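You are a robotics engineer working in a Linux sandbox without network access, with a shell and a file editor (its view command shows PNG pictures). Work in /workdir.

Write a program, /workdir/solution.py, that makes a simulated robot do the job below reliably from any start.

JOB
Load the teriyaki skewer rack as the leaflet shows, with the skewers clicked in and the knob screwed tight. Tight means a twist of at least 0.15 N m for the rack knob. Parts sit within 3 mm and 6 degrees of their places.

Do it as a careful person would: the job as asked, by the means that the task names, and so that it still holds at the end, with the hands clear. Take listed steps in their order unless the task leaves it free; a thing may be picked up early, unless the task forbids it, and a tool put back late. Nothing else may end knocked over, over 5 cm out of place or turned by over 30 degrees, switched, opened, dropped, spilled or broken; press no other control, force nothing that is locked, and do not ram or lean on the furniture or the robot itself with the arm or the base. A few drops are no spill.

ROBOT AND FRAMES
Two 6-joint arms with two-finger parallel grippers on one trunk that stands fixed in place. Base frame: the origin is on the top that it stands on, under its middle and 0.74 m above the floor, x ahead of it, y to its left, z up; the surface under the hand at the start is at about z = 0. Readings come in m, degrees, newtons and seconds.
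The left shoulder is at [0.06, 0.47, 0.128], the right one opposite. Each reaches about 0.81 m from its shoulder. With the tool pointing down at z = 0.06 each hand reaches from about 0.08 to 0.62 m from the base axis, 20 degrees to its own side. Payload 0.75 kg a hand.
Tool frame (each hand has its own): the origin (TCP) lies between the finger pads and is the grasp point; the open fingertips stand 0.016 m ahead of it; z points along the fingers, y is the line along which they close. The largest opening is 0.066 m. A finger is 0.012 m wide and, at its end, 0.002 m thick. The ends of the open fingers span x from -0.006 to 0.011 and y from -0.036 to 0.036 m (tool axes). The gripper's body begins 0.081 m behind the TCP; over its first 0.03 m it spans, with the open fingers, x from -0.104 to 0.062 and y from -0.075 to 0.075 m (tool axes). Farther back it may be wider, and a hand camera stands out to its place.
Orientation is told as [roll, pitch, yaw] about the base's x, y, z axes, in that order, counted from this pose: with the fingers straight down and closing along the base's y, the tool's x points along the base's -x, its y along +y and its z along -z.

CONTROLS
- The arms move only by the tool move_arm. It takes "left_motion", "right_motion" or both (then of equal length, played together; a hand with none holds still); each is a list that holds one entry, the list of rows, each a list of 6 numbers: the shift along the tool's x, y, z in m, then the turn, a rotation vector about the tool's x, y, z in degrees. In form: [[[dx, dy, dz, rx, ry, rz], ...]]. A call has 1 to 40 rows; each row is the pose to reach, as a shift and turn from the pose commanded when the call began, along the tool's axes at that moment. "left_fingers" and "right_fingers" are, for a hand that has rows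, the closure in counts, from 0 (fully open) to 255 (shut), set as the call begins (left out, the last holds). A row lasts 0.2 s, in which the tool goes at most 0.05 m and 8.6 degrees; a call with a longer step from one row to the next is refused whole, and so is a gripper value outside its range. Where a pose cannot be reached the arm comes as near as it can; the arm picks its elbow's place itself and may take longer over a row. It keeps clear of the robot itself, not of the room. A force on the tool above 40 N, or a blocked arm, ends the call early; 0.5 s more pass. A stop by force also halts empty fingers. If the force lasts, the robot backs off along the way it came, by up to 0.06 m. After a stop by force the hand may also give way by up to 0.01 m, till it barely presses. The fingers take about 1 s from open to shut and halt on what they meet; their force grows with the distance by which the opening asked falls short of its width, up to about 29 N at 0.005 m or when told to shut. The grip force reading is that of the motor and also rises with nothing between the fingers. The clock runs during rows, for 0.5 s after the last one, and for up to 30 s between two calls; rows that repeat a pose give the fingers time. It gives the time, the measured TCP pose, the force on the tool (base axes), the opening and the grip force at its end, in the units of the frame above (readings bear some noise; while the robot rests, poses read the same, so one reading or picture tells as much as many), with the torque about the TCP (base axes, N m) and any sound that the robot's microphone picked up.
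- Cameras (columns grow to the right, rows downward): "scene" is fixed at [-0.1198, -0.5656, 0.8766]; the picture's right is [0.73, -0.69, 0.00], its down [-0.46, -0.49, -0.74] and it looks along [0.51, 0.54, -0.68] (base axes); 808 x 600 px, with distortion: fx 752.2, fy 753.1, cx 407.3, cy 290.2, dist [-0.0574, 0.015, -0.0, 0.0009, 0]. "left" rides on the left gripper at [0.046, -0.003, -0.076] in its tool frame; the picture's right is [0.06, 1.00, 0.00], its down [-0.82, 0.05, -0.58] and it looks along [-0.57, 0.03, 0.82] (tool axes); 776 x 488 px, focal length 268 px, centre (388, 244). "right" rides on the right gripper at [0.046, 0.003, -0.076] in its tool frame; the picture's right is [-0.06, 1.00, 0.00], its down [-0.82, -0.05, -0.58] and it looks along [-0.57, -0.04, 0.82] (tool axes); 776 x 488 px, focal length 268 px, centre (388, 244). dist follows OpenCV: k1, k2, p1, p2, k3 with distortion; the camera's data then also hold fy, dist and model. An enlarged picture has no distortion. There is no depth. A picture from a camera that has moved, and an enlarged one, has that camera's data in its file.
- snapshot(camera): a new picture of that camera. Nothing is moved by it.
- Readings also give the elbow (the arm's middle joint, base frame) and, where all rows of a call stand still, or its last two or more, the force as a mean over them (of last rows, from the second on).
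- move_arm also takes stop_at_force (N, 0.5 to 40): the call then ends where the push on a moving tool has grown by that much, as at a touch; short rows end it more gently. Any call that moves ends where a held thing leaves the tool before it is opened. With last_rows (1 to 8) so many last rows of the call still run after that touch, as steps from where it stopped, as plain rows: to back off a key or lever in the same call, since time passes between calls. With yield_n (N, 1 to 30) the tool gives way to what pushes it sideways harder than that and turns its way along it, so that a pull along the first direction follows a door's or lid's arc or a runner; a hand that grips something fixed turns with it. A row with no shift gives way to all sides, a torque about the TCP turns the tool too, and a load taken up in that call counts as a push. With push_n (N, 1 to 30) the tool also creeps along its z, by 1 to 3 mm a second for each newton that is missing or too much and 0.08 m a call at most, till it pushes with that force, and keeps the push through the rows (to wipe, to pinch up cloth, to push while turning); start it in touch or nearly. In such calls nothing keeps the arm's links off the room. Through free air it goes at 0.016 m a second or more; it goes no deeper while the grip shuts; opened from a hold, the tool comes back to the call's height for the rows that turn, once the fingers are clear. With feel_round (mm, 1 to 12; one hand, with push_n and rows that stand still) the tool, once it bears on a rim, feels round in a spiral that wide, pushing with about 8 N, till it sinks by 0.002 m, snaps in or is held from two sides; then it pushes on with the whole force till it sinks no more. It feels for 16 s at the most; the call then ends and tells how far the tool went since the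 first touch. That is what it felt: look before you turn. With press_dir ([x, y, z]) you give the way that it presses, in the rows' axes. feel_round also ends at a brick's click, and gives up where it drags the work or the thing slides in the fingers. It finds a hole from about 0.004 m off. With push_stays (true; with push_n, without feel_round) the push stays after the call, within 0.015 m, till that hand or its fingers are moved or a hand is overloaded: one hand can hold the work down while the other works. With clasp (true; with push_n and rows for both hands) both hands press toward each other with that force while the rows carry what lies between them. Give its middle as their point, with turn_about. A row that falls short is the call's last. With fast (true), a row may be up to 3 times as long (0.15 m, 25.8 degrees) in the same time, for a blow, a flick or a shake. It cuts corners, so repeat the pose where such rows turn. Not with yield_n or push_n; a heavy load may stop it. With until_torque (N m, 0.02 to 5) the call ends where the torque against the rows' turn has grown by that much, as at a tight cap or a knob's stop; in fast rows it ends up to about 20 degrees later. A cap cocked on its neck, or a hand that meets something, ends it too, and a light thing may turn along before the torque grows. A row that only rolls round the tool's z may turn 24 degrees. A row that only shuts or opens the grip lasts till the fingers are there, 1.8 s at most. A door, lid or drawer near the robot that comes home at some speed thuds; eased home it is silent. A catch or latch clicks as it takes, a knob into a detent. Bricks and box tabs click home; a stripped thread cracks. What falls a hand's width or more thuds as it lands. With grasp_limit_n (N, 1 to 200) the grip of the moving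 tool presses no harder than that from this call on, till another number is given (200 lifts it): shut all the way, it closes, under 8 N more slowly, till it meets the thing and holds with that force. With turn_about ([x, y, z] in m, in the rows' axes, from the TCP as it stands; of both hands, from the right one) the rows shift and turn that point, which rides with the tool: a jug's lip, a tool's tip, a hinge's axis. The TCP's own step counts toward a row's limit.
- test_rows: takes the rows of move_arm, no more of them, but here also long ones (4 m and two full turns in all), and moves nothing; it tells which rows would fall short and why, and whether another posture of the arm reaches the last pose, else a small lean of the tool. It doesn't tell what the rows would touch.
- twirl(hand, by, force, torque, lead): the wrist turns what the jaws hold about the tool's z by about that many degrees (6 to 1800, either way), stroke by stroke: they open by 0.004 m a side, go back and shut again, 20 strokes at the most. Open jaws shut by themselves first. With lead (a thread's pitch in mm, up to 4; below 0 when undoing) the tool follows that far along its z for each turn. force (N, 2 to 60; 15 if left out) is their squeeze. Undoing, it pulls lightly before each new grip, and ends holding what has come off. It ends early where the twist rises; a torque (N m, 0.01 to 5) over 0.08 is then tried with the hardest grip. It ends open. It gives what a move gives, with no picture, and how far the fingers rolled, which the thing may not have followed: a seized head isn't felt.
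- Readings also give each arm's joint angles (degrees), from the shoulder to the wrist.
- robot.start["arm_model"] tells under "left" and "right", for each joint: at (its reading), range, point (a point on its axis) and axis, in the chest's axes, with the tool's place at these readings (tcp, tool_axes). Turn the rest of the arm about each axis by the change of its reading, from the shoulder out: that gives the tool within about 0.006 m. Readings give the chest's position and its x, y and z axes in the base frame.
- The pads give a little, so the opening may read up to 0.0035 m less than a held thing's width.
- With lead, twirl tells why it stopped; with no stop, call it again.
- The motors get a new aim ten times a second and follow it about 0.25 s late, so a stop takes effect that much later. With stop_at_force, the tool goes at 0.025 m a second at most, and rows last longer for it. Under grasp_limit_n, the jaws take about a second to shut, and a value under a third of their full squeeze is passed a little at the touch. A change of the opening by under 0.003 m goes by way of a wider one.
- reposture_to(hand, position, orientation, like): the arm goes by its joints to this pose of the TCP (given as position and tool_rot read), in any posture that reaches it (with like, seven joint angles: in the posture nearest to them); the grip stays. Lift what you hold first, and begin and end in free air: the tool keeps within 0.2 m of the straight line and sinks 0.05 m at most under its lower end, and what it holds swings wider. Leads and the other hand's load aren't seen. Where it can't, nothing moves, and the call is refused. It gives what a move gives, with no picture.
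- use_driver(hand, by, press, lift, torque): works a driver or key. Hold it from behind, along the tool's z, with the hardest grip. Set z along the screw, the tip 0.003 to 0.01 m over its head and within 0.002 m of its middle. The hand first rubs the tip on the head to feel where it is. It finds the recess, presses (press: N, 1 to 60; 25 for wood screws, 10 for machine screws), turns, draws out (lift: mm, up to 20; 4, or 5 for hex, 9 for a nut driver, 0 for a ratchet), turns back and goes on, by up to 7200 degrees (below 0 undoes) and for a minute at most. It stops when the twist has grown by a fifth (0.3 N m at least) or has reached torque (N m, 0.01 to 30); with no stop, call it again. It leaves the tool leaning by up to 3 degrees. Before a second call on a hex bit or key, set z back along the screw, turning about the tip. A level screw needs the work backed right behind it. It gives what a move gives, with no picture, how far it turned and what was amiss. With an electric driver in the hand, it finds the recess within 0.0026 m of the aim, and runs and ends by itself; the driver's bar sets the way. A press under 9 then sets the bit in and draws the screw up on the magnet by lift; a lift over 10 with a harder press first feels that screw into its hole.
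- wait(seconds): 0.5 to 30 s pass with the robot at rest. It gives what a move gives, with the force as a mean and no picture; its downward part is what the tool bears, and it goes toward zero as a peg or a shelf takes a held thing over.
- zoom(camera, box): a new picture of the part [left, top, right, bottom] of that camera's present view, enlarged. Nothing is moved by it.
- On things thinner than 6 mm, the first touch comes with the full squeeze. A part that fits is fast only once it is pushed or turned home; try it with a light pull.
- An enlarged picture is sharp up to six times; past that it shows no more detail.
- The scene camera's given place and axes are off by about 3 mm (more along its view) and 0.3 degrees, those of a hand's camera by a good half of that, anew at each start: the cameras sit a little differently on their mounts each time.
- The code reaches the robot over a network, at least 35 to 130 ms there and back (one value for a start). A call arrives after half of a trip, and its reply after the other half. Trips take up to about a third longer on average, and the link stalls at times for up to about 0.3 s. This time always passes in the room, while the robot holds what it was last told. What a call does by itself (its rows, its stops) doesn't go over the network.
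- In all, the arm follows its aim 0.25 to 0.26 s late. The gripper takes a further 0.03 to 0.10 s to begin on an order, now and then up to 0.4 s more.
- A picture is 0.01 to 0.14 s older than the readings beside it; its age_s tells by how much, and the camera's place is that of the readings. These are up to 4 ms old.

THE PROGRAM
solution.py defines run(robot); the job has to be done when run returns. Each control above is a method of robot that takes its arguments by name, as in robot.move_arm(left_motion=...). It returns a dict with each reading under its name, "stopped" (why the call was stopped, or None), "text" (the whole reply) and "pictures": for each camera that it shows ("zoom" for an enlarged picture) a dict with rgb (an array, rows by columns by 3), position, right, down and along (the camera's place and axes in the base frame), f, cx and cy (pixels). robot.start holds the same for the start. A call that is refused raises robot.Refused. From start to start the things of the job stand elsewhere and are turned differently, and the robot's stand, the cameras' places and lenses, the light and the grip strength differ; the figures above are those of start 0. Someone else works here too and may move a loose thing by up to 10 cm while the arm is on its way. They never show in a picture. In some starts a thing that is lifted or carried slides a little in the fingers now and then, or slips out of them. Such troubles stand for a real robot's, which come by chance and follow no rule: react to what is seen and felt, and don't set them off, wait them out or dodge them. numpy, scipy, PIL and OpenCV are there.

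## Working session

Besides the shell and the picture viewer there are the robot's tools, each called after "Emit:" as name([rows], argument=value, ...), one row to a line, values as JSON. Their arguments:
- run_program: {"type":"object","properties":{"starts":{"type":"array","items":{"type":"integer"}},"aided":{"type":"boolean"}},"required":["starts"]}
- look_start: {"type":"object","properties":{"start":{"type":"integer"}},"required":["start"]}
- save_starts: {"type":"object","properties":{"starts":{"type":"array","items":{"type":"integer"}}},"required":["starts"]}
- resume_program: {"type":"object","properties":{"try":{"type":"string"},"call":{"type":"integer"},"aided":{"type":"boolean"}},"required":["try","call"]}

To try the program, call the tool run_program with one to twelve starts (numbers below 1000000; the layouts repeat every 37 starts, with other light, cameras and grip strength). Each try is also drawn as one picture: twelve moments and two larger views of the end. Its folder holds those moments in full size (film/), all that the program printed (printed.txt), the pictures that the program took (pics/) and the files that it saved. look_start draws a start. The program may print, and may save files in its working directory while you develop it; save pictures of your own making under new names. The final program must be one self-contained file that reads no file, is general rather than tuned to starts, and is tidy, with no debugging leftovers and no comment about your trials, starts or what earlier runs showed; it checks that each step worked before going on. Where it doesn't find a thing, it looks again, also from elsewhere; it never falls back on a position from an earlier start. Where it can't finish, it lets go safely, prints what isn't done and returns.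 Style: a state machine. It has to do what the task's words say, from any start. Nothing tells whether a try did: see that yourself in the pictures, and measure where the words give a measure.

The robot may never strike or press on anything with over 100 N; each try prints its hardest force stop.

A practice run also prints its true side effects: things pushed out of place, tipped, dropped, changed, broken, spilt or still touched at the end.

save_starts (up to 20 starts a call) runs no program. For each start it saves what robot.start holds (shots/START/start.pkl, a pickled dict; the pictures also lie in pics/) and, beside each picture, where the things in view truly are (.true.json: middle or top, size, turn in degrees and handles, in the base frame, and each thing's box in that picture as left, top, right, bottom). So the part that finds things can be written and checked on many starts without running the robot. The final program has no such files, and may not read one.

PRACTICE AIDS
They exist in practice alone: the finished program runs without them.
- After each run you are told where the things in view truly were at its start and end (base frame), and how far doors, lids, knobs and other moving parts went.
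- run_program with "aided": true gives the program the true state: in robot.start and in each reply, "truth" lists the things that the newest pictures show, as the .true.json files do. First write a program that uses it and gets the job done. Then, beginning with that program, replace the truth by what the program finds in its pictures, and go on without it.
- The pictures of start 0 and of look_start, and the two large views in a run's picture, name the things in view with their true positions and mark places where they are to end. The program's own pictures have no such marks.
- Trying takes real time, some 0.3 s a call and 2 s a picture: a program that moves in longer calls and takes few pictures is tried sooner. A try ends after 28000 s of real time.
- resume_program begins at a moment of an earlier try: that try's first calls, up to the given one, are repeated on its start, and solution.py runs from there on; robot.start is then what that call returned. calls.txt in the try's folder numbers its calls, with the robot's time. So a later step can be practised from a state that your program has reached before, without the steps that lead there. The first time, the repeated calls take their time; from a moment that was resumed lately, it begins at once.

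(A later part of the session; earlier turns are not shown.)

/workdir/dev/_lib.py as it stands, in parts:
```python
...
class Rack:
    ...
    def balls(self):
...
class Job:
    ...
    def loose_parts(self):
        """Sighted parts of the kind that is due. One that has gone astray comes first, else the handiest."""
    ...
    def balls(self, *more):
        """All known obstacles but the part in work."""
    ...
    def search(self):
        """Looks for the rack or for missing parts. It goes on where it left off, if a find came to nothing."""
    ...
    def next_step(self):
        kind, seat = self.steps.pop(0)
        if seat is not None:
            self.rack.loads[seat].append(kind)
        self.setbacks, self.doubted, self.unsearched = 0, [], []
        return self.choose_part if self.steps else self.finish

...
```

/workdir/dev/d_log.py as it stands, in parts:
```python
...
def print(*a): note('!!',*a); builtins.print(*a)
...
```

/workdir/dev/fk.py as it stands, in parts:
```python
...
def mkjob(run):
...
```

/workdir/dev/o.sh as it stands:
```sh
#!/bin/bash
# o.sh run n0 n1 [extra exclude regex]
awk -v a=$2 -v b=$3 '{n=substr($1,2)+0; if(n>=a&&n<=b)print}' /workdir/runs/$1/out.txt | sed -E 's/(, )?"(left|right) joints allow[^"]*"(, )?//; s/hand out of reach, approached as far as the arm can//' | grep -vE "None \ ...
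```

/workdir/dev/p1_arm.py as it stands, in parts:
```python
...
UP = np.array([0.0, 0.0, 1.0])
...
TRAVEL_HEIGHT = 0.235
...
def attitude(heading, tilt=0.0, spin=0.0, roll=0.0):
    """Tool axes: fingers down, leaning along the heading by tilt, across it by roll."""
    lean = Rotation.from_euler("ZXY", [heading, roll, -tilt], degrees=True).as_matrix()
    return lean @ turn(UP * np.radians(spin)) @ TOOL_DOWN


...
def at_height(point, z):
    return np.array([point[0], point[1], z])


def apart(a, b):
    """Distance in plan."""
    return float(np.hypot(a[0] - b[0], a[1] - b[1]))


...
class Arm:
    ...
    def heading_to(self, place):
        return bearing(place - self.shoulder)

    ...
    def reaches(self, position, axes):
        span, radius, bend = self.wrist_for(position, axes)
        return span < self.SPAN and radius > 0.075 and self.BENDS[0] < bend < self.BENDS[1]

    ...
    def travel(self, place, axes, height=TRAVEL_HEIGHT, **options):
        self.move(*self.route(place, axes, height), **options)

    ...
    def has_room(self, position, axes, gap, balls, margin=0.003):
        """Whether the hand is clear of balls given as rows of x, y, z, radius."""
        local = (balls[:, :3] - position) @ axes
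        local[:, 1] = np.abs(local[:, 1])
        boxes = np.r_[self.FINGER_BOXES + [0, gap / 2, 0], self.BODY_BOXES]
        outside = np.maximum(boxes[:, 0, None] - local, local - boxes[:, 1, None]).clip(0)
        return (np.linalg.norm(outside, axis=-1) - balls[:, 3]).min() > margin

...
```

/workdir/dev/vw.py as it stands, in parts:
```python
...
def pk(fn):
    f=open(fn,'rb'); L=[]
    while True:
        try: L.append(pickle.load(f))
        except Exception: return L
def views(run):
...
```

Emit:
run_program(starts=[259,223,261,262,263,264,265,266,267,268,269,270], aided=true)

```text
start 259: the program ran to its end; ended at 1848 s after 1421 calls; force stops 0; side effects: none; picture: runs/035_start259/film.png
truly, at the start (base frame, m): skewer rack middle [0.361, 0.145, 0.094], turned -90.0 degrees; chicken chunk middle [0.22, 0.445, 0.02], turned 107.0 degrees; chicken chunk middle [0.241, 0.376, 0.02], turned 154.0 degrees; chicken chunk middle [0.262, 0.307, 0.02], turned -159.0 degrees; mushroom cap middle [0.25, -0.027, 0.021], turned 118.0 degrees; mushroom cap middle [0.247, -0.099, 0.021], turned 165.0 degrees; mushroom cap middle [0.243, -0.171, 0.021], turned -148.0 degrees; chicken chunk middle [0.289, 0.466, 0.02], turned 169.0 degrees; chicken chunk middle [0.31, 0.397, 0.02], turned -144.0 degrees; chicken chunk middle [0.331, 0.328, 0.02], turned -97.0 degrees; pineapple chunk middle [0.32, -0.031, 0.018], turned -180.0 degrees; pineapple chunk middle [0.317, -0.104, 0.018], turned -133.0 degrees; pineapple chunk middle [0.315, -0.176, 0.018], turned -86.0 degrees; broccoli crown middle [0.394, -0.034, 0.029], turned -149.0 degrees; broccoli crown middle [0.39, -0.106, 0.029], turned -102.0 degrees; broccoli crown middle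 [0.387, -0.178, 0.029], turned -55.0 degrees
truly, at the end (base frame, m): skewer rack middle [0.36, 0.145, 0.094], turned -90.0 degrees; chicken chunk middle [0.388, 0.095, 0.042], turned -53.0 degrees; chicken chunk middle [0.302, 0.145, 0.042], turned 128.0 degrees; chicken chunk middle [0.387, 0.094, 0.088], turned -168.0 degrees; mushroom cap middle [0.387, 0.094, 0.065], turned 153.0 degrees; mushroom cap middle [0.302, 0.145, 0.065], turned -177.0 degrees; mushroom cap middle [0.388, 0.195, 0.065], turned -140.0 degrees; chicken chunk middle [0.388, 0.196, 0.042], turned 116.0 degrees; chicken chunk middle [0.3, 0.145, 0.088], turned 176.0 degrees; chicken chunk middle [0.388, 0.194, 0.088], turned -144.0 degrees; pineapple chunk middle [0.387, 0.093, 0.108], turned -152.0 degrees; pineapple chunk middle [0.299, 0.144, 0.108], turned -120.0 degrees; pineapple chunk middle [0.389, 0.194, 0.108], turned -64.0 degrees; broccoli crown middle [0.388, 0.096, 0.135], turned -143.0 degrees; broccoli crown middle [0.301, 0.145, 0.135], turned -94.0 degrees; broccoli crown middle [0.387, 0.196, 0.135], turned -20.0 degrees

start 223: the program ran to its end; ended at 2352 s after 1701 calls; force stops 0; side effects: none; picture: runs/035_start223/film.png
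truly, at the start (base frame, m): skewer rack middle [0.379, 0.095, 0.094], turned -91.0 degrees; chicken chunk middle [0.181, 0.41, 0.02], turned 81.0 degrees; chicken chunk middle [0.169, 0.339, 0.02], turned 128.0 degrees; chicken chunk middle [0.158, 0.268, 0.02], turned 175.0 degrees; mushroom cap middle [0.226, -0.081, 0.021], turned 122.0 degrees; mushroom cap middle [0.228, -0.153, 0.021], turned 169.0 degrees; mushroom cap middle [0.229, -0.225, 0.021], turned -144.0 degrees; chicken chunk middle [0.252, 0.398, 0.02], turned 143.0 degrees; chicken chunk middle [0.24, 0.327, 0.02], turned -170.0 degrees; chicken chunk middle [0.229, 0.256, 0.02], turned -123.0 degrees; pineapple chunk middle [0.297, -0.08, 0.018], turned -176.0 degrees; pineapple chunk middle [0.299, -0.153, 0.018], turned -129.0 degrees; pineapple chunk middle [0.301, -0.226, 0.018], turned -82.0 degrees; broccoli crown middle [0.37, -0.078, 0.029], turned -145.0 degrees; broccoli crown middle [0.371, -0.15, 0.029], turned -98.0 degrees; broccoli crown middle [0.373, -0.222, 0.029], turned -51.0 degrees
truly, at the end (base frame, m): skewer rack middle [0.379, 0.095, 0.094], turned -91.0 degrees; chicken chunk middle [0.41, 0.145, 0.088], turned 28.0 degrees; chicken chunk middle [0.407, 0.046, 0.042], turned -3.0 degrees; chicken chunk middle [0.411, 0.144, 0.042], turned 170.0 degrees; mushroom cap middle [0.407, 0.044, 0.065], turned 144.0 degrees; mushroom cap middle [0.321, 0.098, 0.065], turned -167.0 degrees; mushroom cap middle [0.409, 0.146, 0.065], turned -125.0 degrees; chicken chunk middle [0.323, 0.097, 0.042], turned 113.0 degrees; chicken chunk middle [0.408, 0.044, 0.088], turned 171.0 degrees; chicken chunk middle [0.322, 0.098, 0.088], turned -130.0 degrees; pineapple chunk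 middle [0.406, 0.044, 0.108], turned -163.0 degrees; pineapple chunk middle [0.321, 0.096, 0.108], turned -115.0 degrees; pineapple chunk middle [0.411, 0.144, 0.108], turned -61.0 degrees; broccoli crown middle [0.407, 0.045, 0.135], turned -135.0 degrees; broccoli crown middle [0.321, 0.096, 0.135], turned -54.0 degrees; broccoli crown middle [0.408, 0.145, 0.135], turned -20.0 degrees
approach: the chicken is not where it was
approach: the spider cannot be measured

start 261: the program ran to its end; ended at 1935 s after 1408 calls; force stops 0; side effects: none; picture: runs/035_start261/film.png
truly, at the start (base frame, m): skewer rack middle [0.36, 0.144, 0.094], turned -92.0 degrees; chicken chunk middle [0.249, 0.475, 0.02], turned 92.0 degrees; chicken chunk middle [0.252, 0.403, 0.02], turned 139.0 degrees; chicken chunk middle [0.255, 0.331, 0.02], turned -174.0 degrees; mushroom cap middle [0.239, -0.02, 0.021], turned 119.0 degrees; mushroom cap middle [0.236, -0.092, 0.021], turned 166.0 degrees; mushroom cap middle [0.233, -0.163, 0.021], turned -147.0 degrees; chicken chunk middle [0.321, 0.478, 0.02], turned 154.0 degrees; chicken chunk middle [0.324, 0.406, 0.02], turned -159.0 degrees; chicken chunk middle [0.327, 0.334, 0.02], turned -112.0 degrees; pineapple chunk middle [0.309, -0.023, 0.018], turned -179.0 degrees; pineapple chunk middle [0.307, -0.096, 0.018], turned -132.0 degrees; pineapple chunk middle [0.305, -0.168, 0.018], turned -85.0 degrees; broccoli crown middle [0.383, -0.025, 0.029], turned -148.0 degrees; broccoli crown middle [0.38, -0.097, 0.029], turned -101.0 degrees; broccoli crown middle [0.377, -0.169, 0.029], turned -54.0 degrees
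truly, at the end (base frame, m): skewer rack middle [0.359, 0.145, 0.094], turned -92.0 degrees; chicken chunk middle [0.388, 0.093, 0.042], turned 43.0 degrees; chicken chunk middle [0.301, 0.147, 0.042], turned 108.0 degrees; chicken chunk middle [0.389, 0.193, 0.042], turned 156.0 degrees; mushroom cap middle [0.388, 0.094, 0.065], turned 146.0 degrees; mushroom cap middle [0.303, 0.145, 0.065], turned -177.0 degrees; mushroom cap middle [0.391, 0.194, 0.065], turned -138.0 degrees; chicken chunk middle [0.387, 0.093, 0.088], turned 105.0 degrees; chicken chunk middle [0.3, 0.145, 0.088], turned 163.0 degrees; chicken chunk middle [0.389, 0.195, 0.088], turned -149.0 degrees; pineapple chunk middle [0.384, 0.094, 0.108], turned 146.0 degrees; pineapple chunk middle [0.3, 0.145, 0.108], turned -119.0 degrees; pineapple chunk middle [0.39, 0.193, 0.108], turned -60.0 degrees; broccoli crown middle [0.388, 0.095, 0.135], turned -151.0 degrees; broccoli crown middle [0.3, 0.147, 0.135], turned -94.0 degrees; broccoli crown middle [0.39, 0.194, 0.135], turned -23.0 degrees
approach: the pineapple cannot be measured

start 262: the program ran to its end; ended at 1811 s after 1379 calls; force stops 0; side effects: none; picture: runs/035_start262/film.png
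truly, at the start (base frame, m): skewer rack middle [0.391, 0.146, 0.094], turned -88.0 degrees; chicken chunk middle [0.198, 0.447, 0.02], turned 109.0 degrees; chicken chunk middle [0.221, 0.378, 0.02], turned 156.0 degrees; chicken chunk middle [0.244, 0.31, 0.02], turned -157.0 degrees; mushroom cap middle [0.274, -0.012, 0.021], turned 116.0 degrees; mushroom cap middle [0.268, -0.084, 0.021], turned 163.0 degrees; mushroom cap middle [0.261, -0.155, 0.021], turned -150.0 degrees; chicken chunk middle [0.266, 0.47, 0.02], turned 171.0 degrees; chicken chunk middle [0.289, 0.401, 0.02], turned -142.0 degrees; chicken chunk middle [0.312, 0.333, 0.02], turned -95.0 degrees; pineapple chunk middle [0.344, -0.018, 0.018], turned 178.0 degrees; pineapple chunk middle [0.338, -0.091, 0.018], turned -135.0 degrees; pineapple chunk middle [0.333, -0.163, 0.018], turned -88.0 degrees; broccoli crown middle [0.418, -0.024, 0.029], turned -151.0 degrees; broccoli crown middle [0.411, -0.096, 0.029], turned -104.0 degrees; broccoli crown middle [0.404, -0.168, 0.029], turned -57.0 degrees
truly, at the end (base frame, m): skewer rack middle [0.391, 0.146, 0.094], turned -88.0 degrees; chicken chunk middle [0.418, 0.197, 0.042], turned 65.0 degrees; chicken chunk middle [0.422, 0.095, 0.042], turned 120.0 degrees; chicken chunk middle [0.334, 0.142, 0.088], turned -165.0 degrees; mushroom cap middle [0.423, 0.096, 0.065], turned 137.0 degrees; mushroom cap middle [0.334, 0.143, 0.065], turned 179.0 degrees; mushroom cap middle [0.418, 0.196, 0.065], turned -134.0 degrees; chicken chunk middle [0.334, 0.143, 0.042], turned 132.0 degrees; chicken chunk middle [0.422, 0.097, 0.088], turned -174.0 degrees; chicken chunk middle [0.419, 0.195, 0.088], turned -133.0 degrees; pineapple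 chunk middle [0.421, 0.095, 0.108], turned -169.0 degrees; pineapple chunk middle [0.333, 0.141, 0.108], turned -121.0 degrees; pineapple chunk middle [0.42, 0.194, 0.108], turned -68.0 degrees; broccoli crown middle [0.422, 0.097, 0.135], turned -145.0 degrees; broccoli crown middle [0.333, 0.143, 0.135], turned -101.0 degrees; broccoli crown middle [0.419, 0.196, 0.135], turned -29.0 degrees

start 263: the program ran to its end; ended at 2289 s after 1725 calls; force stops 0; side effects: none; picture: runs/035_start263/film.png
truly, at the start (base frame, m): skewer rack middle [0.361, 0.145, 0.094], turned -90.0 degrees; chicken chunk middle [0.198, 0.468, 0.02], turned 93.0 degrees; chicken chunk middle [0.201, 0.396, 0.02], turned 140.0 degrees; chicken chunk middle [0.205, 0.324, 0.02], turned -173.0 degrees; mushroom cap middle [0.313, -0.016, 0.021], turned 117.0 degrees; mushroom cap middle [0.307, -0.087, 0.021], turned 164.0 degrees; mushroom cap middle [0.302, -0.159, 0.021], turned -149.0 degrees; chicken chunk middle [0.269, 0.472, 0.02], turned 155.0 degrees; chicken chunk middle [0.273, 0.4, 0.02], turned -158.0 degrees; chicken chunk middle [0.277, 0.328, 0.02], turned -111.0 degrees; pineapple chunk middle [0.383, -0.021, 0.018], turned 179.0 degrees; pineapple chunk middle [0.378, -0.094, 0.018], turned -134.0 degrees; pineapple chunk middle [0.374, -0.167, 0.018], turned -87.0 degrees; broccoli crown middle [0.457, -0.026, 0.029], turned -150.0 degrees; broccoli crown middle [0.451, -0.098, 0.029], turned -103.0 degrees; broccoli crown middle [0.445, -0.17, 0.029], turned -56.0 degrees
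truly, at the end (base frame, m): skewer rack middle [0.361, 0.145, 0.094], turned -90.0 degrees; chicken chunk middle [0.301, 0.144, 0.088], turned -14.0 degrees; chicken chunk middle [0.389, 0.094, 0.042], turned -90.0 degrees; chicken chunk middle [0.39, 0.194, 0.042], turned 164.0 degrees; mushroom cap middle [0.39, 0.096, 0.065], turned 115.0 degrees; mushroom cap middle [0.303, 0.146, 0.065], turned 170.0 degrees; mushroom cap middle [0.39, 0.194, 0.065], turned -133.0 degrees; chicken chunk middle [0.301, 0.144, 0.042], turned 160.0 degrees; chicken chunk middle [0.388, 0.094, 0.088], turned 172.0 degrees; chicken chunk middle [0.388, 0.194, 0.088], turned -151.0 degrees; pineapple chunk middle [0.388, 0.094, 0.108], turned -174.0 degrees; pineapple chunk middle [0.302, 0.143, 0.108], turned -127.0 degrees; pineapple chunk middle [0.389, 0.193, 0.108], turned -72.0 degrees; broccoli crown middle [0.389, 0.096, 0.135], turned -148.0 degrees; broccoli crown middle [0.302, 0.146, 0.135], turned -94.0 degrees; broccoli crown middle [0.388, 0.194, 0.135], turned -38.0 degrees
pick: the fingers have missed the chicken

start 264: the program ran to its end; ended at 2868 s after 2093 calls; force stops 0; side effects: none; picture: runs/035_start264/film.png
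truly, at the start (base frame, m): skewer rack middle [0.371, 0.135, 0.094], turned -93.0 degrees; chicken chunk middle [0.223, 0.486, 0.02], turned 90.0 degrees; chicken chunk middle [0.223, 0.414, 0.02], turned 137.0 degrees; chicken chunk middle [0.224, 0.342, 0.02], turned -176.0 degrees; mushroom cap middle [0.275, -0.035, 0.021], turned 123.0 degrees; mushroom cap middle [0.277, -0.107, 0.021], turned 170.0 degrees; mushroom cap middle [0.28, -0.179, 0.021], turned -143.0 degrees; chicken chunk middle [0.295, 0.486, 0.02], turned 152.0 degrees; chicken chunk middle [0.295, 0.414, 0.02], turned -161.0 degrees; chicken chunk middle [0.296, 0.342, 0.02], turned -114.0 degrees; pineapple chunk middle [0.345, -0.033, 0.018], turned -175.0 degrees; pineapple chunk middle [0.348, -0.106, 0.018], turned -128.0 degrees; pineapple chunk middle [0.352, -0.178, 0.018], turned -81.0 degrees; broccoli crown middle [0.419, -0.03, 0.029], turned -144.0 degrees; broccoli crown middle [0.421, -0.102, 0.029], turned -97.0 degrees; broccoli crown middle [0.423, -0.174, 0.029], turned -50.0 degrees
truly, at the end (base frame, m): skewer rack middle [0.371, 0.135, 0.094], turned -93.0 degrees; chicken chunk middle [0.398, 0.084, 0.042], turned 172.0 degrees; chicken chunk middle [0.396, 0.084, 0.088], turned 130.0 degrees; chicken chunk middle [0.314, 0.14, 0.042], turned 168.0 degrees; mushroom cap middle [0.398, 0.084, 0.065], turned 148.0 degrees; mushroom cap middle [0.313, 0.139, 0.065], turned -175.0 degrees; mushroom cap middle [0.403, 0.183, 0.065], turned -97.0 degrees; chicken chunk middle [0.403, 0.184, 0.042], turned 89.0 degrees; chicken chunk middle [0.404, 0.184, 0.088], turned 147.0 degrees; chicken chunk middle [0.314, 0.139, 0.088], turned -137.0 degrees; pineapple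 chunk middle [0.396, 0.082, 0.108], turned 168.0 degrees; pineapple chunk middle [0.312, 0.138, 0.108], turned -142.0 degrees; pineapple chunk middle [0.404, 0.184, 0.108], turned -58.0 degrees; broccoli crown middle [0.395, 0.083, 0.135], turned -76.0 degrees; broccoli crown middle [0.312, 0.138, 0.135], turned -95.0 degrees; broccoli crown middle [0.403, 0.185, 0.135], turned -23.0 degrees
inspect: the fingers have missed the chicken
inspect: stopped in row 13 (left hand): the held thing left the tool; the commanded pose is now the measured one
put_down: stopped in row 10 (left hand): the held thing left the tool; the commanded pose is now the measured one
pick: stopped in row 10 (left hand): the held thing left the tool; the commanded pose is now the measured one
pick: stopped in row 10 (left hand): the held thing left the tool; the commanded pose is now the measured one
check_pile: the broccoli is not on its skewer
pick: stopped in row 10 (left hand): the held thing left the tool; the commanded pose is now the measured one

start 265: the program ran to its end; ended at 1861 s after 1414 calls; force stops 0; side effects: none; picture: runs/035_start265/film.png
truly, at the start (base frame, m): skewer rack middle [0.368, 0.14, 0.094], turned -88.0 degrees; chicken chunk middle [0.233, 0.503, 0.02], turned 89.0 degrees; chicken chunk middle [0.232, 0.431, 0.02], turned 136.0 degrees; chicken chunk middle [0.231, 0.359, 0.02], turned -177.0 degrees; mushroom cap middle [0.257, -0.023, 0.021], turned 118.0 degrees; mushroom cap middle [0.253, -0.095, 0.021], turned 165.0 degrees; mushroom cap middle [0.249, -0.167, 0.021], turned -148.0 degrees; chicken chunk middle [0.305, 0.502, 0.02], turned 151.0 degrees; chicken chunk middle [0.304, 0.43, 0.02], turned -162.0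 degrees; chicken chunk middle [0.303, 0.358, 0.02], turned -115.0 degrees; pineapple chunk middle [0.327, -0.028, 0.018], turned 180.0 degrees; pineapple chunk middle [0.324, -0.101, 0.018], turned -133.0 degrees; pineapple chunk middle [0.321, -0.173, 0.018], turned -86.0 degrees; broccoli crown middle [0.401, -0.032, 0.029], turned -149.0 degrees; broccoli crown middle [0.397, -0.104, 0.029], turned -102.0 degrees; broccoli crown middle [0.392, -0.176, 0.029], turned -55.0 degrees
truly, at the end (base frame, m): skewer rack middle [0.368, 0.14, 0.094], turned -88.0 degrees; chicken chunk middle [0.397, 0.091, 0.042], turned -66.0 degrees; chicken chunk middle [0.308, 0.137, 0.042], turned 72.0 degrees; chicken chunk middle [0.394, 0.19, 0.042], turned 154.0 degrees; mushroom cap middle [0.397, 0.09, 0.065], turned 140.0 degrees; mushroom cap middle [0.31, 0.136, 0.065], turned -177.0 degrees; mushroom cap middle [0.395, 0.189, 0.065], turned -139.0 degrees; chicken chunk middle [0.397, 0.09, 0.088], turned 94.0 degrees; chicken chunk middle [0.308, 0.138, 0.088], turned 154.0 degrees; chicken chunk middle [0.393, 0.19, 0.088], turned -156.0 degrees; pineapple chunk middle [0.395, 0.091, 0.108], turned -167.0 degrees; pineapple chunk middle [0.308, 0.136, 0.108], turned -121.0 degrees; pineapple chunk middle [0.394, 0.189, 0.108], turned -66.0 degrees; broccoli crown middle [0.397, 0.09, 0.135], turned -145.0 degrees; broccoli crown middle [0.309, 0.138, 0.135], turned -94.0 degrees; broccoli crown middle [0.394, 0.19, 0.135], turned -27.0 degrees

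start 266: the program ran to its end; ended at 1921 s after 1431 calls; force stops 0; side effects: none; picture: runs/035_start266/film.png
truly, at the start (base frame, m): skewer rack middle [0.361, 0.145, 0.094], turned -90.0 degrees; chicken chunk middle [0.186, 0.451, 0.02], turned 92.0 degrees; chicken chunk middle [0.189, 0.379, 0.02], turned 139.0 degrees; chicken chunk middle [0.191, 0.307, 0.02], turned -174.0 degrees; mushroom cap middle [0.233, -0.007, 0.021], turned 119.0 degrees; mushroom cap middle [0.231, -0.079, 0.021], turned 166.0 degrees; mushroom cap middle [0.228, -0.151, 0.021], turned -147.0 degrees; chicken chunk middle [0.258, 0.454, 0.02], turned 154.0 degrees; chicken chunk middle [0.261, 0.382, 0.02], turned -159.0 degrees; chicken chunk middle [0.263, 0.31, 0.02], turned -112.0 degrees; pineapple chunk middle [0.304, -0.01, 0.018], turned -179.0 degrees; pineapple chunk middle [0.302, -0.083, 0.018], turned -132.0 degrees; pineapple chunk middle [0.3, -0.155, 0.018], turned -85.0 degrees; broccoli crown middle [0.378, -0.012, 0.029], turned -148.0 degrees; broccoli crown middle [0.375, -0.084, 0.029], turned -101.0 degrees; broccoli crown middle [0.372, -0.156, 0.029], turned -54.0 degrees
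truly, at the end (base frame, m): skewer rack middle [0.361, 0.145, 0.094], turned -90.0 degrees; chicken chunk middle [0.388, 0.195, 0.088], turned 30.0 degrees; chicken chunk middle [0.389, 0.094, 0.042], turned -88.0 degrees; chicken chunk middle [0.391, 0.196, 0.042], turned 113.0 degrees; mushroom cap middle [0.389, 0.095, 0.065], turned 151.0 degrees; mushroom cap middle [0.302, 0.145, 0.065], turned -174.0 degrees; mushroom cap middle [0.389, 0.196, 0.065], turned -138.0 degrees; chicken chunk middle [0.301, 0.145, 0.042], turned 112.0 degrees; chicken chunk middle [0.388, 0.095, 0.088], turned 168.0 degrees; chicken chunk middle [0.303, 0.145, 0.088], turned -138.0 degrees; pineapple chunk middle [0.387, 0.093, 0.108], turned -162.0 degrees; pineapple chunk middle [0.301, 0.144, 0.108], turned -117.0 degrees; pineapple chunk middle [0.389, 0.195, 0.108], turned -82.0 degrees; broccoli crown middle [0.388, 0.096, 0.135], turned -168.0 degrees; broccoli crown middle [0.302, 0.146, 0.135], turned -88.0 degrees; broccoli crown middle [0.388, 0.196, 0.135], turned -24.0 degrees
approach: the chicken cannot be measured

start 267: the program ran to its end; ended at 1870 s after 1414 calls; force stops 0; side effects: none; picture: runs/035_start267/film.png
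truly, at the start (base frame, m): skewer rack middle [0.389, 0.14, 0.094], turned -94.0 degrees; chicken chunk middle [0.226, 0.492, 0.02], turned 83.0 degrees; chicken chunk middle [0.217, 0.421, 0.02], turned 130.0 degrees; chicken chunk middle [0.208, 0.349, 0.02], turned 177.0 degrees; mushroom cap middle [0.225, -0.036, 0.021], turned 122.0 degrees; mushroom cap middle [0.227, -0.108, 0.021], turned 169.0 degrees; mushroom cap middle [0.228, -0.18, 0.021], turned -144.0 degrees; chicken chunk middle [0.297, 0.483, 0.02], turned 145.0 degrees; chicken chunk middle [0.288, 0.412, 0.02], turned -168.0 degrees; chicken chunk middle [0.28, 0.34, 0.02], turned -121.0 degrees; pineapple chunk middle [0.296, -0.035, 0.018], turned -176.0 degrees; pineapple chunk middle [0.297, -0.108, 0.018], turned -129.0 degrees; pineapple chunk middle [0.3, -0.181, 0.018], turned -82.0 degrees; broccoli crown middle [0.37, -0.033, 0.029], turned -145.0 degrees; broccoli crown middle [0.37, -0.105, 0.029], turned -98.0 degrees; broccoli crown middle [0.371, -0.178, 0.029], turned -51.0 degrees
truly, at the end (base frame, m): skewer rack middle [0.422, 0.117, 0.094], turned -92.0 degrees; chicken chunk middle [0.363, 0.119, 0.042], turned 173.0 degrees; chicken chunk middle [0.448, 0.065, 0.042], turned -45.0 degrees; chicken chunk middle [0.363, 0.118, 0.088], turned 171.0 degrees; mushroom cap middle [0.45, 0.064, 0.065], turned 145.0 degrees; mushroom cap middle [0.363, 0.118, 0.065], turned -162.0 degrees; mushroom cap middle [0.451, 0.165, 0.065], turned -135.0 degrees; chicken chunk middle [0.45, 0.064, 0.088], turned 93.0 degrees; chicken chunk middle [0.452, 0.165, 0.042], turned 140.0 degrees; chicken chunk middle [0.451, 0.165, 0.088], turned -153.0 degrees; pineapple chunk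 middle [0.447, 0.064, 0.108], turned -158.0 degrees; pineapple chunk middle [0.363, 0.117, 0.108], turned -135.0 degrees; pineapple chunk middle [0.453, 0.164, 0.108], turned -55.0 degrees; broccoli crown middle [0.447, 0.065, 0.135], turned -133.0 degrees; broccoli crown middle [0.363, 0.119, 0.135], turned -84.0 degrees; broccoli crown middle [0.451, 0.166, 0.135], turned -17.0 degrees

start 268: the program ran to its end; ended at 2182 s after 1650 calls; force stops 0; side effects: none; picture: runs/035_start268/film.png
truly, at the start (base frame, m): skewer rack middle [0.376, 0.135, 0.094], turned -90.0 degrees; chicken chunk middle [0.214, 0.447, 0.02], turned 106.0 degrees; chicken chunk middle [0.233, 0.378, 0.02], turned 153.0 degrees; chicken chunk middle [0.253, 0.308, 0.02], turned -160.0 degrees; mushroom cap middle [0.21, -0.024, 0.021], turned 119.0 degrees; mushroom cap middle [0.208, -0.096, 0.021], turned 166.0 degrees; mushroom cap middle [0.206, -0.168, 0.021], turned -147.0 degrees; chicken chunk middle [0.283, 0.466, 0.02], turned 168.0 degrees; chicken chunk middle [0.303, 0.397, 0.02], turned -145.0 degrees; chicken chunk middle [0.322, 0.328, 0.02], turned -98.0 degrees; pineapple chunk middle [0.28, -0.026, 0.018], turned -179.0 degrees; pineapple chunk middle [0.279, -0.099, 0.018], turned -132.0 degrees; pineapple chunk middle [0.278, -0.172, 0.018], turned -85.0 degrees; broccoli crown middle [0.354, -0.027, 0.029], turned -148.0 degrees; broccoli crown middle [0.351, -0.099, 0.029], turned -101.0 degrees; broccoli crown middle [0.349, -0.172, 0.029], turned -54.0 degrees
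truly, at the end (base frame, m): skewer rack middle [0.423, 0.107, 0.094], turned -90.0 degrees; chicken chunk middle [0.451, 0.158, 0.088], turned 116.0 degrees; chicken chunk middle [0.451, 0.057, 0.042], turned -139.0 degrees; chicken chunk middle [0.452, 0.057, 0.088], turned -166.0 degrees; mushroom cap middle [0.454, 0.057, 0.065], turned 147.0 degrees; mushroom cap middle [0.364, 0.106, 0.065], turned -167.0 degrees; mushroom cap middle [0.452, 0.159, 0.065], turned -136.0 degrees; chicken chunk middle [0.364, 0.107, 0.042], turned 142.0 degrees; chicken chunk middle [0.452, 0.158, 0.042], turned 148.0 degrees; chicken chunk middle [0.365, 0.106, 0.088], turned -123.0 degrees; pineapple chunk middle [0.45, 0.056, 0.108], turned -159.0 degrees; pineapple chunk middle [0.363, 0.105, 0.108], turned -114.0 degrees; pineapple chunk middle [0.45, 0.157, 0.108], turned -99.0 degrees; broccoli crown middle [0.451, 0.057, 0.135], turned -138.0 degrees; broccoli crown middle [0.363, 0.107, 0.135], turned -87.0 degrees; broccoli crown middle [0.45, 0.159, 0.135], turned -37.0 degrees
put_down: stopped in row 11 (left hand): the held thing left the tool; the commanded pose is now the measured one
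thread: the pineapple has slid in the fingers
pick: stopped in row 10 (left hand): the held thing left the tool; the commanded pose is now the measured one

start 269: the program ran to its end; ended at 1987 s after 1499 calls; force stops 0; side effects: none; picture: runs/035_start269/film.png
truly, at the start (base frame, m): skewer rack middle [0.361, 0.145, 0.094], turned -90.0 degrees; chicken chunk middle [0.233, 0.452, 0.02], turned 95.0 degrees; chicken chunk middle [0.238, 0.38, 0.02], turned 142.0 degrees; chicken chunk middle [0.244, 0.309, 0.02], turned -171.0 degrees; mushroom cap middle [0.264, -0.022, 0.021], turned 125.0 degrees; mushroom cap middle [0.269, -0.094, 0.021], turned 172.0 degrees; mushroom cap middle [0.274, -0.166, 0.021], turned -141.0 degrees; chicken chunk middle [0.304, 0.458, 0.02], turned 157.0 degrees; chicken chunk middle [0.31, 0.386, 0.02], turned -156.0 degrees; chicken chunk middle [0.316, 0.315, 0.02], turned -109.0 degrees; pineapple chunk middle [0.334, -0.017, 0.018], turned -173.0 degrees; pineapple chunk middle [0.34, -0.09, 0.018], turned -126.0 degrees; pineapple chunk middle [0.346, -0.162, 0.018], turned -79.0 degrees; broccoli crown middle [0.408, -0.011, 0.029], turned -142.0 degrees; broccoli crown middle [0.413, -0.083, 0.029], turned -95.0 degrees; broccoli crown middle [0.417, -0.155, 0.029], turned -48.0 degrees
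truly, at the end (base frame, m): skewer rack middle [0.361, 0.145, 0.094], turned -90.0 degrees; chicken chunk middle [0.39, 0.095, 0.042], turned -48.0 degrees; chicken chunk middle [0.304, 0.144, 0.042], turned 126.0 degrees; chicken chunk middle [0.391, 0.194, 0.042], turned 115.0 degrees; mushroom cap middle [0.391, 0.096, 0.065], turned 149.0 degrees; mushroom cap middle [0.303, 0.147, 0.065], turned 179.0 degrees; mushroom cap middle [0.391, 0.196, 0.065], turned -137.0 degrees; chicken chunk middle [0.391, 0.095, 0.088], turned 131.0 degrees; chicken chunk middle [0.302, 0.144, 0.088], turned 168.0 degrees; chicken chunk middle [0.391, 0.195, 0.088], turned -148.0 degrees; pineapple chunk middle [0.389, 0.096, 0.108], turned 173.0 degrees; pineapple chunk middle [0.302, 0.144, 0.108], turned -116.0 degrees; pineapple chunk middle [0.392, 0.193, 0.108], turned -59.0 degrees; broccoli crown middle [0.389, 0.095, 0.135], turned -142.0 degrees; broccoli crown middle [0.303, 0.145, 0.135], turned -90.0 degrees; broccoli crown middle [0.39, 0.197, 0.135], turned -21.0 degrees
approach: the chicken cannot be measured

start 270: the program ran to its end; ended at 1847 s after 1367 calls; force stops 0; side effects: none; picture: runs/035_start270/film.png
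truly, at the start (base frame, m): skewer rack middle [0.361, 0.145, 0.094], turned -90.0 degrees; chicken chunk middle [0.224, 0.477, 0.02], turned 72.0 degrees; chicken chunk middle [0.201, 0.408, 0.02], turned 119.0 degrees; chicken chunk middle [0.179, 0.34, 0.02], turned 166.0 degrees; mushroom cap middle [0.267, -0.025, 0.021], turned 126.0 degrees; mushroom cap middle [0.273, -0.096, 0.021], turned 173.0 degrees; mushroom cap middle [0.279, -0.168, 0.021], turned -140.0 degrees; chicken chunk middle [0.292, 0.454, 0.02], turned 134.0 degrees; chicken chunk middle [0.27, 0.386, 0.02], turned -179.0 degrees; chicken chunk middle [0.247, 0.318, 0.02], turned -132.0 degrees; pineapple chunk middle [0.337, -0.019, 0.018], turned -172.0 degrees; pineapple chunk middle [0.344, -0.092, 0.018], turned -125.0 degrees; pineapple chunk middle [0.351, -0.164, 0.018], turned -78.0 degrees; broccoli crown middle [0.411, -0.012, 0.029], turned -141.0 degrees; broccoli crown middle [0.416, -0.084, 0.029], turned -94.0 degrees; broccoli crown middle [0.422, -0.156, 0.029], turned -47.0 degrees
truly, at the end (base frame, m): skewer rack middle [0.361, 0.145, 0.094], turned -90.0 degrees; chicken chunk middle [0.302, 0.144, 0.042], turned 166.0 degrees; chicken chunk middle [0.39, 0.094, 0.042], turned -50.0 degrees; chicken chunk middle [0.389, 0.194, 0.042], turned 20.0 degrees; mushroom cap middle [0.389, 0.095, 0.065], turned 149.0 degrees; mushroom cap middle [0.304, 0.146, 0.065], turned -169.0 degrees; mushroom cap middle [0.39, 0.194, 0.065], turned -142.0 degrees; chicken chunk middle [0.303, 0.144, 0.088], turned 86.0 degrees; chicken chunk middle [0.389, 0.096, 0.088], turned 145.0 degrees; chicken chunk middle [0.389, 0.194, 0.088], turned -160.0 degrees; pineapple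 chunk middle [0.387, 0.095, 0.108], turned 174.0 degrees; pineapple chunk middle [0.301, 0.143, 0.108], turned -116.0 degrees; pineapple chunk middle [0.39, 0.193, 0.108], turned -58.0 degrees; broccoli crown middle [0.391, 0.094, 0.135], turned -136.0 degrees; broccoli crown middle [0.301, 0.146, 0.135], turned -89.0 degrees; broccoli crown middle [0.39, 0.194, 0.135], turned -23.0 degrees
```

```bash
cd /workdir/dev; for r in ../runs/035*; do echo $r $(tail -1 $r/out.txt | cut -d' ' -f2,3) $(grep -E "hub " $r/out.txt | tail -1 | sed 's/  */ /g' | cut -d']' -f2 ) P $(awk '/stud felt/{f=1} f&&/probe/{print $3}' $r/out.txt | tr '\n' ' ') T $(grep twist $r/out.txt | tail -3 | cut -d' ' -f3,4| tr '\n' ' ') thuds $(grep -c thud $r/out.txt) $(grep -o "heard: [a-z]*" $r/out.txt | sort | uniq -c | tr -s ' \n' ' '); done | cut -c9-230; ls ../runs/035_start264/film | tail -5; grep -h "!!" ../runs/035_start264/out.txt ../runs/035_start263/out.txt ../runs/035_start223/out.txt ../runs/035_start26[169]/out.txt ../runs/035_start268/out.txt| cut -c1-90
```

```text
035_start223 END 0 hub [ 1.3 -0.82 0.11 P 0 1 T 2189.0 0.15 2193.0 0.22 2197.0 0.26 thuds 1 3 heard: snap 1 heard: thud
035_start259 END 0 hub [-0.81 1.91 -2.25 P 0 T 2177 0.18 2181 0.24 2185 0.32 thuds 1 3 heard: snap 1 heard: thud
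035_start261 END 0 hub [-0.55 1.03 -1.44 P 0 T 2173.0 0.21 2177.0 0.23 2181.0 0.27 thuds 1 3 heard: snap 1 heard: thud
035_start262 END 0 hub [-1.19 -1.24 -0.29 P 0 T 2173.0 0.2 2177.0 0.24 2181.0 0.3 thuds 1 3 heard: snap 1 heard: thud
035_start263 END 0 hub [-1.13 0.94 -0.56 P 0 T 2169 0.2 2173 0.22 2177 0.26 thuds 1 3 heard: snap 1 heard: thud
035_start264 END 0 hub [ 1.3 -0.56 -0.5 P 0 T 2169.0 0.18 2173.0 0.28 2177.0 0.28 thuds 2 3 heard: snap 2 heard: thud
035_start265 END 0 hub [-0.86 1.41 -0.65 P 0 T 2185 0.22 2189 0.26 2193 0.31 thuds 0 3 heard: snap
035_start266 END 0 hub [-0.67 0.88 -0.42 P 0 T 2193 0.06 2197 0.17 2201 0.29 thuds 1 3 heard: snap 1 heard: thud
035_start267 END 0 hub [-0.59 -0.49 -0.39 P 0 T 2177.0 0.18 2181.0 0.23 2185.0 0.24 thuds 1 3 heard: snap 1 heard: thud
035_start268 END 0 hub [-0.97 -0.59 -0.76 P 0 1 T 2206.29565790684 0.19 2210.29565790684 0.37 2214.29565790684 0.42 thuds 2 3 heard: snap 2 heard: thud
035_start269 END 0 hub [ 0.9 -1.39 -0.1 P 0 T 2173.0 0.24 2177.0 0.24 2181.0 0.27 thuds 1 3 heard: snap 1 heard: thud
035_start270 END 0 hub [-1.34 -0.65 -0.1 P 0 1 T 2173 0.22 2177 0.25 2181 0.29 thuds 1 3 heard: snap 1 heard: thud
07_1212s.png
08_1657s.png
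09_2263s.png
10_2508s.png
11_2868s.png
[276] !! inspect: the fingers have missed the chicken
[338] !! inspect: stopped in row 13 (left hand): the held thing left the tool; the command
[403] !! put_down: stopped in row 10 (left hand): the held thing left the tool; the comman
[824] !! pick: stopped in row 10 (left hand): the held thing left the tool; the commanded 
[880] !! pick: stopped in row 10 (left hand): the held thing left the tool; the commanded 
[1432] !! check_pile: the broccoli is not on its skewer
[1834] !! pick: stopped in row 10 (left hand): the held thing left the tool; the commanded
[747] !! pick: the fingers have missed the chicken
[383] !! approach: the chicken is not where it was
[1368] !! approach: the spider cannot be measured
[681] !! approach: the pineapple cannot be measured
[438] !! approach: the chicken cannot be measured
[365] !! approach: the chicken cannot be measured
[269] !! put_down: stopped in row 11 (left hand): the held thing left the tool; the comman
[964] !! thread: the pineapple has slid in the fingers
[1292] !! pick: stopped in row 10 (left hand): the held thing left the tool; the commanded
```

View /workdir/runs/035_start264/film.png

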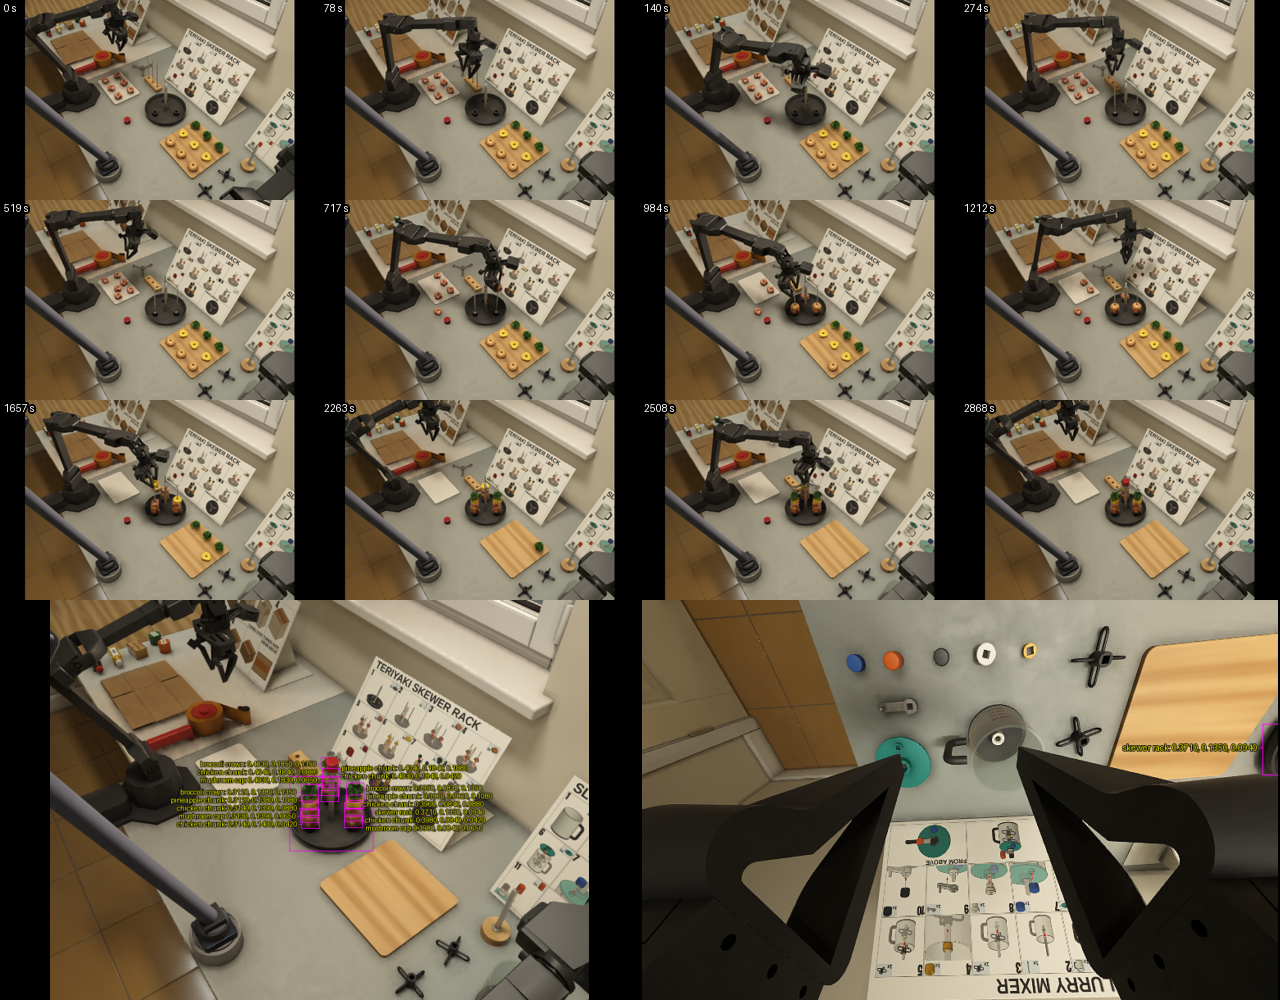

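```bash
cd /workdir/dev; cat > t42.py <<'E'
from vw import *
# things that jumped between two truth readings while the hand was empty
for r in sorted(glob.glob('/workdir/runs/%s*'%sys.argv[1])):
    step=None;out=[]
    for l in open(r+'/out.txt'):
        m=re.search(r'===== (\d+ \w+ \w+)',l)
        if m: step=m[1]
        if 'thud' in l: out.append(step)
    print(r[-3:],out,end='; ')
E
python t42.py 035; echo; cat > t43.py <<'E'
from vw import *
for a in sys.argv[1:]:
    r,n=a.split(':');n=int(n)
    L=pk('/workdir/runs/%s/log.pkl'%r);T={k:d.get('truth') for k,nm,kw,d,dt in L}
    V=[v for v in pk('/workdir/runs/%s/views.pkl'%r) if n-30<=v['n']<=n and v['args']][-3:]
    for v in V:
        p=np.reshape(v['args'][0],(-1,3))[0];c=[t for t in T[v['n']] or [] if 'centre' in t]
        t=min(c,key=lambda t:apart(t['centre'],p)) if c else None
        print(a,v['n'],v['by'],p*1e3,t and (t['name'],t['centre']))
E
python t43.py 035_start261:681 035_start266:438 035_start269:365 035_start223:1368 035_start223:383; H=12 ./o.sh 035_start263 735 790 "rack|pile|--"; H=14 ./o.sh 035_start264 1385 1432
```

```text
223 ['17 chicken 0']; 259 ['17 chicken 0']; 261 ['17 chicken 0']; 262 ['17 chicken 0']; 263 ['17 chicken 0']; 264 ['17 chicken 0', '5 broccoli 0']; 265 []; 266 ['17 chicken 0']; 267 ['17 chicken 0']; 268 ['17 chicken 0', '17 chicken 0']; 269 ['17 chicken 0']; 270 ['17 chicken 0']; 
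035_start261:681 676 scan [317.3  -24.07  25.  ] ('pineapple chunk', [0.31, -0.023, 0.018])
035_start261:681 679 approach [312.6  -21.08  26.  ] ('pineapple chunk', [0.262, -0.041, 0.018])
035_start261:681 681 approach [312.6  -21.08  26.  ] ('pineapple chunk', [0.248, -0.047, 0.018])
035_start266:438 433 scan [196.22 311.52  25.  ] ('chicken chunk', [0.191, 0.307, 0.02])
035_start266:438 436 approach [196.02 311.38  32.  ] ('chicken chunk', [0.213, 0.369, 0.02])
035_start266:438 438 approach [196.02 311.38  32.  ] ('chicken chunk', [0.213, 0.369, 0.02])
035_start269:365 360 scan [310.15 454.77  25.  ] ('chicken chunk', [0.304, 0.458, 0.02])
035_start269:365 363 approach [309.9  454.98  32.  ] ('chicken chunk', [0.258, 0.41, 0.02])
035_start269:365 365 approach [309.9  454.98  32.  ] ('chicken chunk', [0.258, 0.41, 0.02])
035_start223:1368 1363 scan [557.23 404.83  25.  ] ('mushroom cap', [0.409, 0.146, 0.065])
035_start223:1368 1366 approach [557.76 404.18  16.  ] ('mushroom cap', [0.409, 0.146, 0.065])
035_start223:1368 1368 approach [557.76 404.18  16.  ] ('mushroom cap', [0.409, 0.146, 0.065])
035_start223:383 354 thread [416.91  52.17 126.87] ('chicken chunk', [0.406, 0.044, 0.227])
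035_start223:383 379 on_pile [416.91  52.17  54.87] ('chicken chunk', [0.407, 0.046, 0.042])
035_start223:383 383 scan [231.02 563.7   25.  ] ('chicken chunk', [0.252, 0.398, 0.02])
[739] fit [147.12 232.57 11.75] tilt 38 159 0.62
[739] measure chicken [148.92 231.18 22.06] [0.63 0.61] 0.0
[739] measure chicken [148.95 231.12 21.95] [0.67 0.63] 0.01
[744] at grasp [-0.56 0.33 -0.37] [-0.8 0.9 2.1]
[747] !! pick: the fingers have missed the chicken
[779] seen kn(213,177)
[781] seen kn(213,177) ch(125,321)
[781] ===== 10 chicken 1 setbacks 1 clock 995.4 real 1110
[783] truth chicken chunk [129. 324. 12.] tilt 0
[785] truth chicken chunk [129. 324. 12.] tilt 0
[787] truth chicken chunk [129. 324. 12.] tilt 0
[789] truth chicken chunk [129. 324. 12.] tilt 0
[1389] fit [426.44 -23.98 25.39] tilt 18 -112 0.73
[1389] measure broccoli [425.95 -24.25 41.79] [0.77 0.75] 0.13
[1389] measure broccoli [425.89 -24.13 41.67] [0.75 0.73] 0.11
[1394] at grasp [-0.91 0.46 0.02] [-2. 1.5 1.1]
[1397] truth broccoli crown [420. -30. 32.] [-3.14 -9.17 6.06] tilt 4 yaw 177
[1397] held [-2.43 0. -2.44] [-4.99 -1.04 1.28] 0.69 0.0369
[1401] truth broccoli crown [395. 90. 226.] [-2.33 -9.51 5.83] tilt 4 yaw 177
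[1401] held [-7.41 -1.04 -1.16] [-0.05 0.04 0.01] 0.7 0.0369
[1402] truth broccoli crown [395. 90. 226.] [-2.33 -9.51 5.83] tilt 4 yaw 177
[1402] rod ahead [0.23 0.2 0. ] [0.45 0.39 0. ] 0.69
[1420] lags -2.0/2 1.0/-3 -1.2/2 1.0/1 0.2/-0 2.6/3 1.0/4 3.1/7 3.2/8 3.4/3
[1420] probe 0 [ 3.03 1.66 -14.06] [-0.5 3.1 2.8]
[1423] >> move_arm None ['heard: thud']
[1428] pile [ 0. -6. 0.] 0.0
```

```bash
cd /workdir/dev; cat > t44.py <<'E'
from fk import *
for run in ('035_start259','035_start223','035_start262','035_start265','035_start267'):
    job=mkjob(run)
    for _ in range(3): job.next_step()
    job.part=job.loose_parts()[0]
    job.left.travel(job.part.mark,attitude(job.left.heading_to(job.part.mark),15))
    for seat in range(3):
        t=job.rack.seats[seat];radial=job.left.heading_to(t);balls=job.balls();balls=balls[np.linalg.norm(balls[:,:2]-t[:2],axis=1)>.005]
        res=[]
        for spin in range(-150,151,25):
            axes=attitude(radial+spin,15)
            hs=[h for h in np.arange(.06,.15,.0025) if job.left.reaches(t+h*UP,axes) and job.left.reaches(at_height(t,TRAVEL_HEIGHT),axes) and job.left.has_room(t+h*UP,axes,.058,balls)]
            res.append(int(min(hs)*1e3) if hs else 0)
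        print(run[-3:],seat,res)
E
python t44.py
```

```text
259 0 [0, 0, 132, 0, 122, 105, 107, 117, 0, 135, 127, 0, 0]
259 1 [102, 107, 102, 137, 137, 132, 60, 60, 60, 60, 60, 130, 135]
259 2 [130, 87, 60, 60, 60, 60, 132, 142, 137, 102, 107, 102, 137]
223 0 [0, 0, 0, 0, 0, 105, 107, 115, 0, 0, 0, 0, 0]
223 1 [102, 107, 102, 137, 137, 132, 60, 60, 60, 60, 60, 130, 135]
223 2 [0, 82, 60, 60, 77, 60, 132, 137, 137, 102, 107, 102, 0]
262 0 [0, 0, 0, 0, 120, 105, 105, 120, 0, 0, 0, 0, 0]
262 1 [100, 107, 102, 142, 137, 132, 60, 60, 60, 60, 60, 132, 135]
262 2 [127, 60, 87, 60, 90, 60, 132, 142, 135, 102, 107, 102, 137]
265 0 [0, 0, 0, 0, 125, 105, 107, 115, 0, 135, 0, 0, 0]
265 1 [102, 107, 102, 137, 140, 132, 60, 60, 60, 60, 60, 130, 135]
265 2 [130, 60, 60, 60, 70, 60, 132, 137, 137, 102, 107, 102, 135]
267 0 [0, 0, 0, 0, 0, 0, 105, 0, 0, 0, 0, 0, 0]
267 1 [0, 107, 110, 147, 135, 130, 60, 60, 60, 60, 60, 132, 0]
267 2 [0, 0, 60, 60, 60, 60, 132, 145, 130, 100, 107, 0, 0]
```

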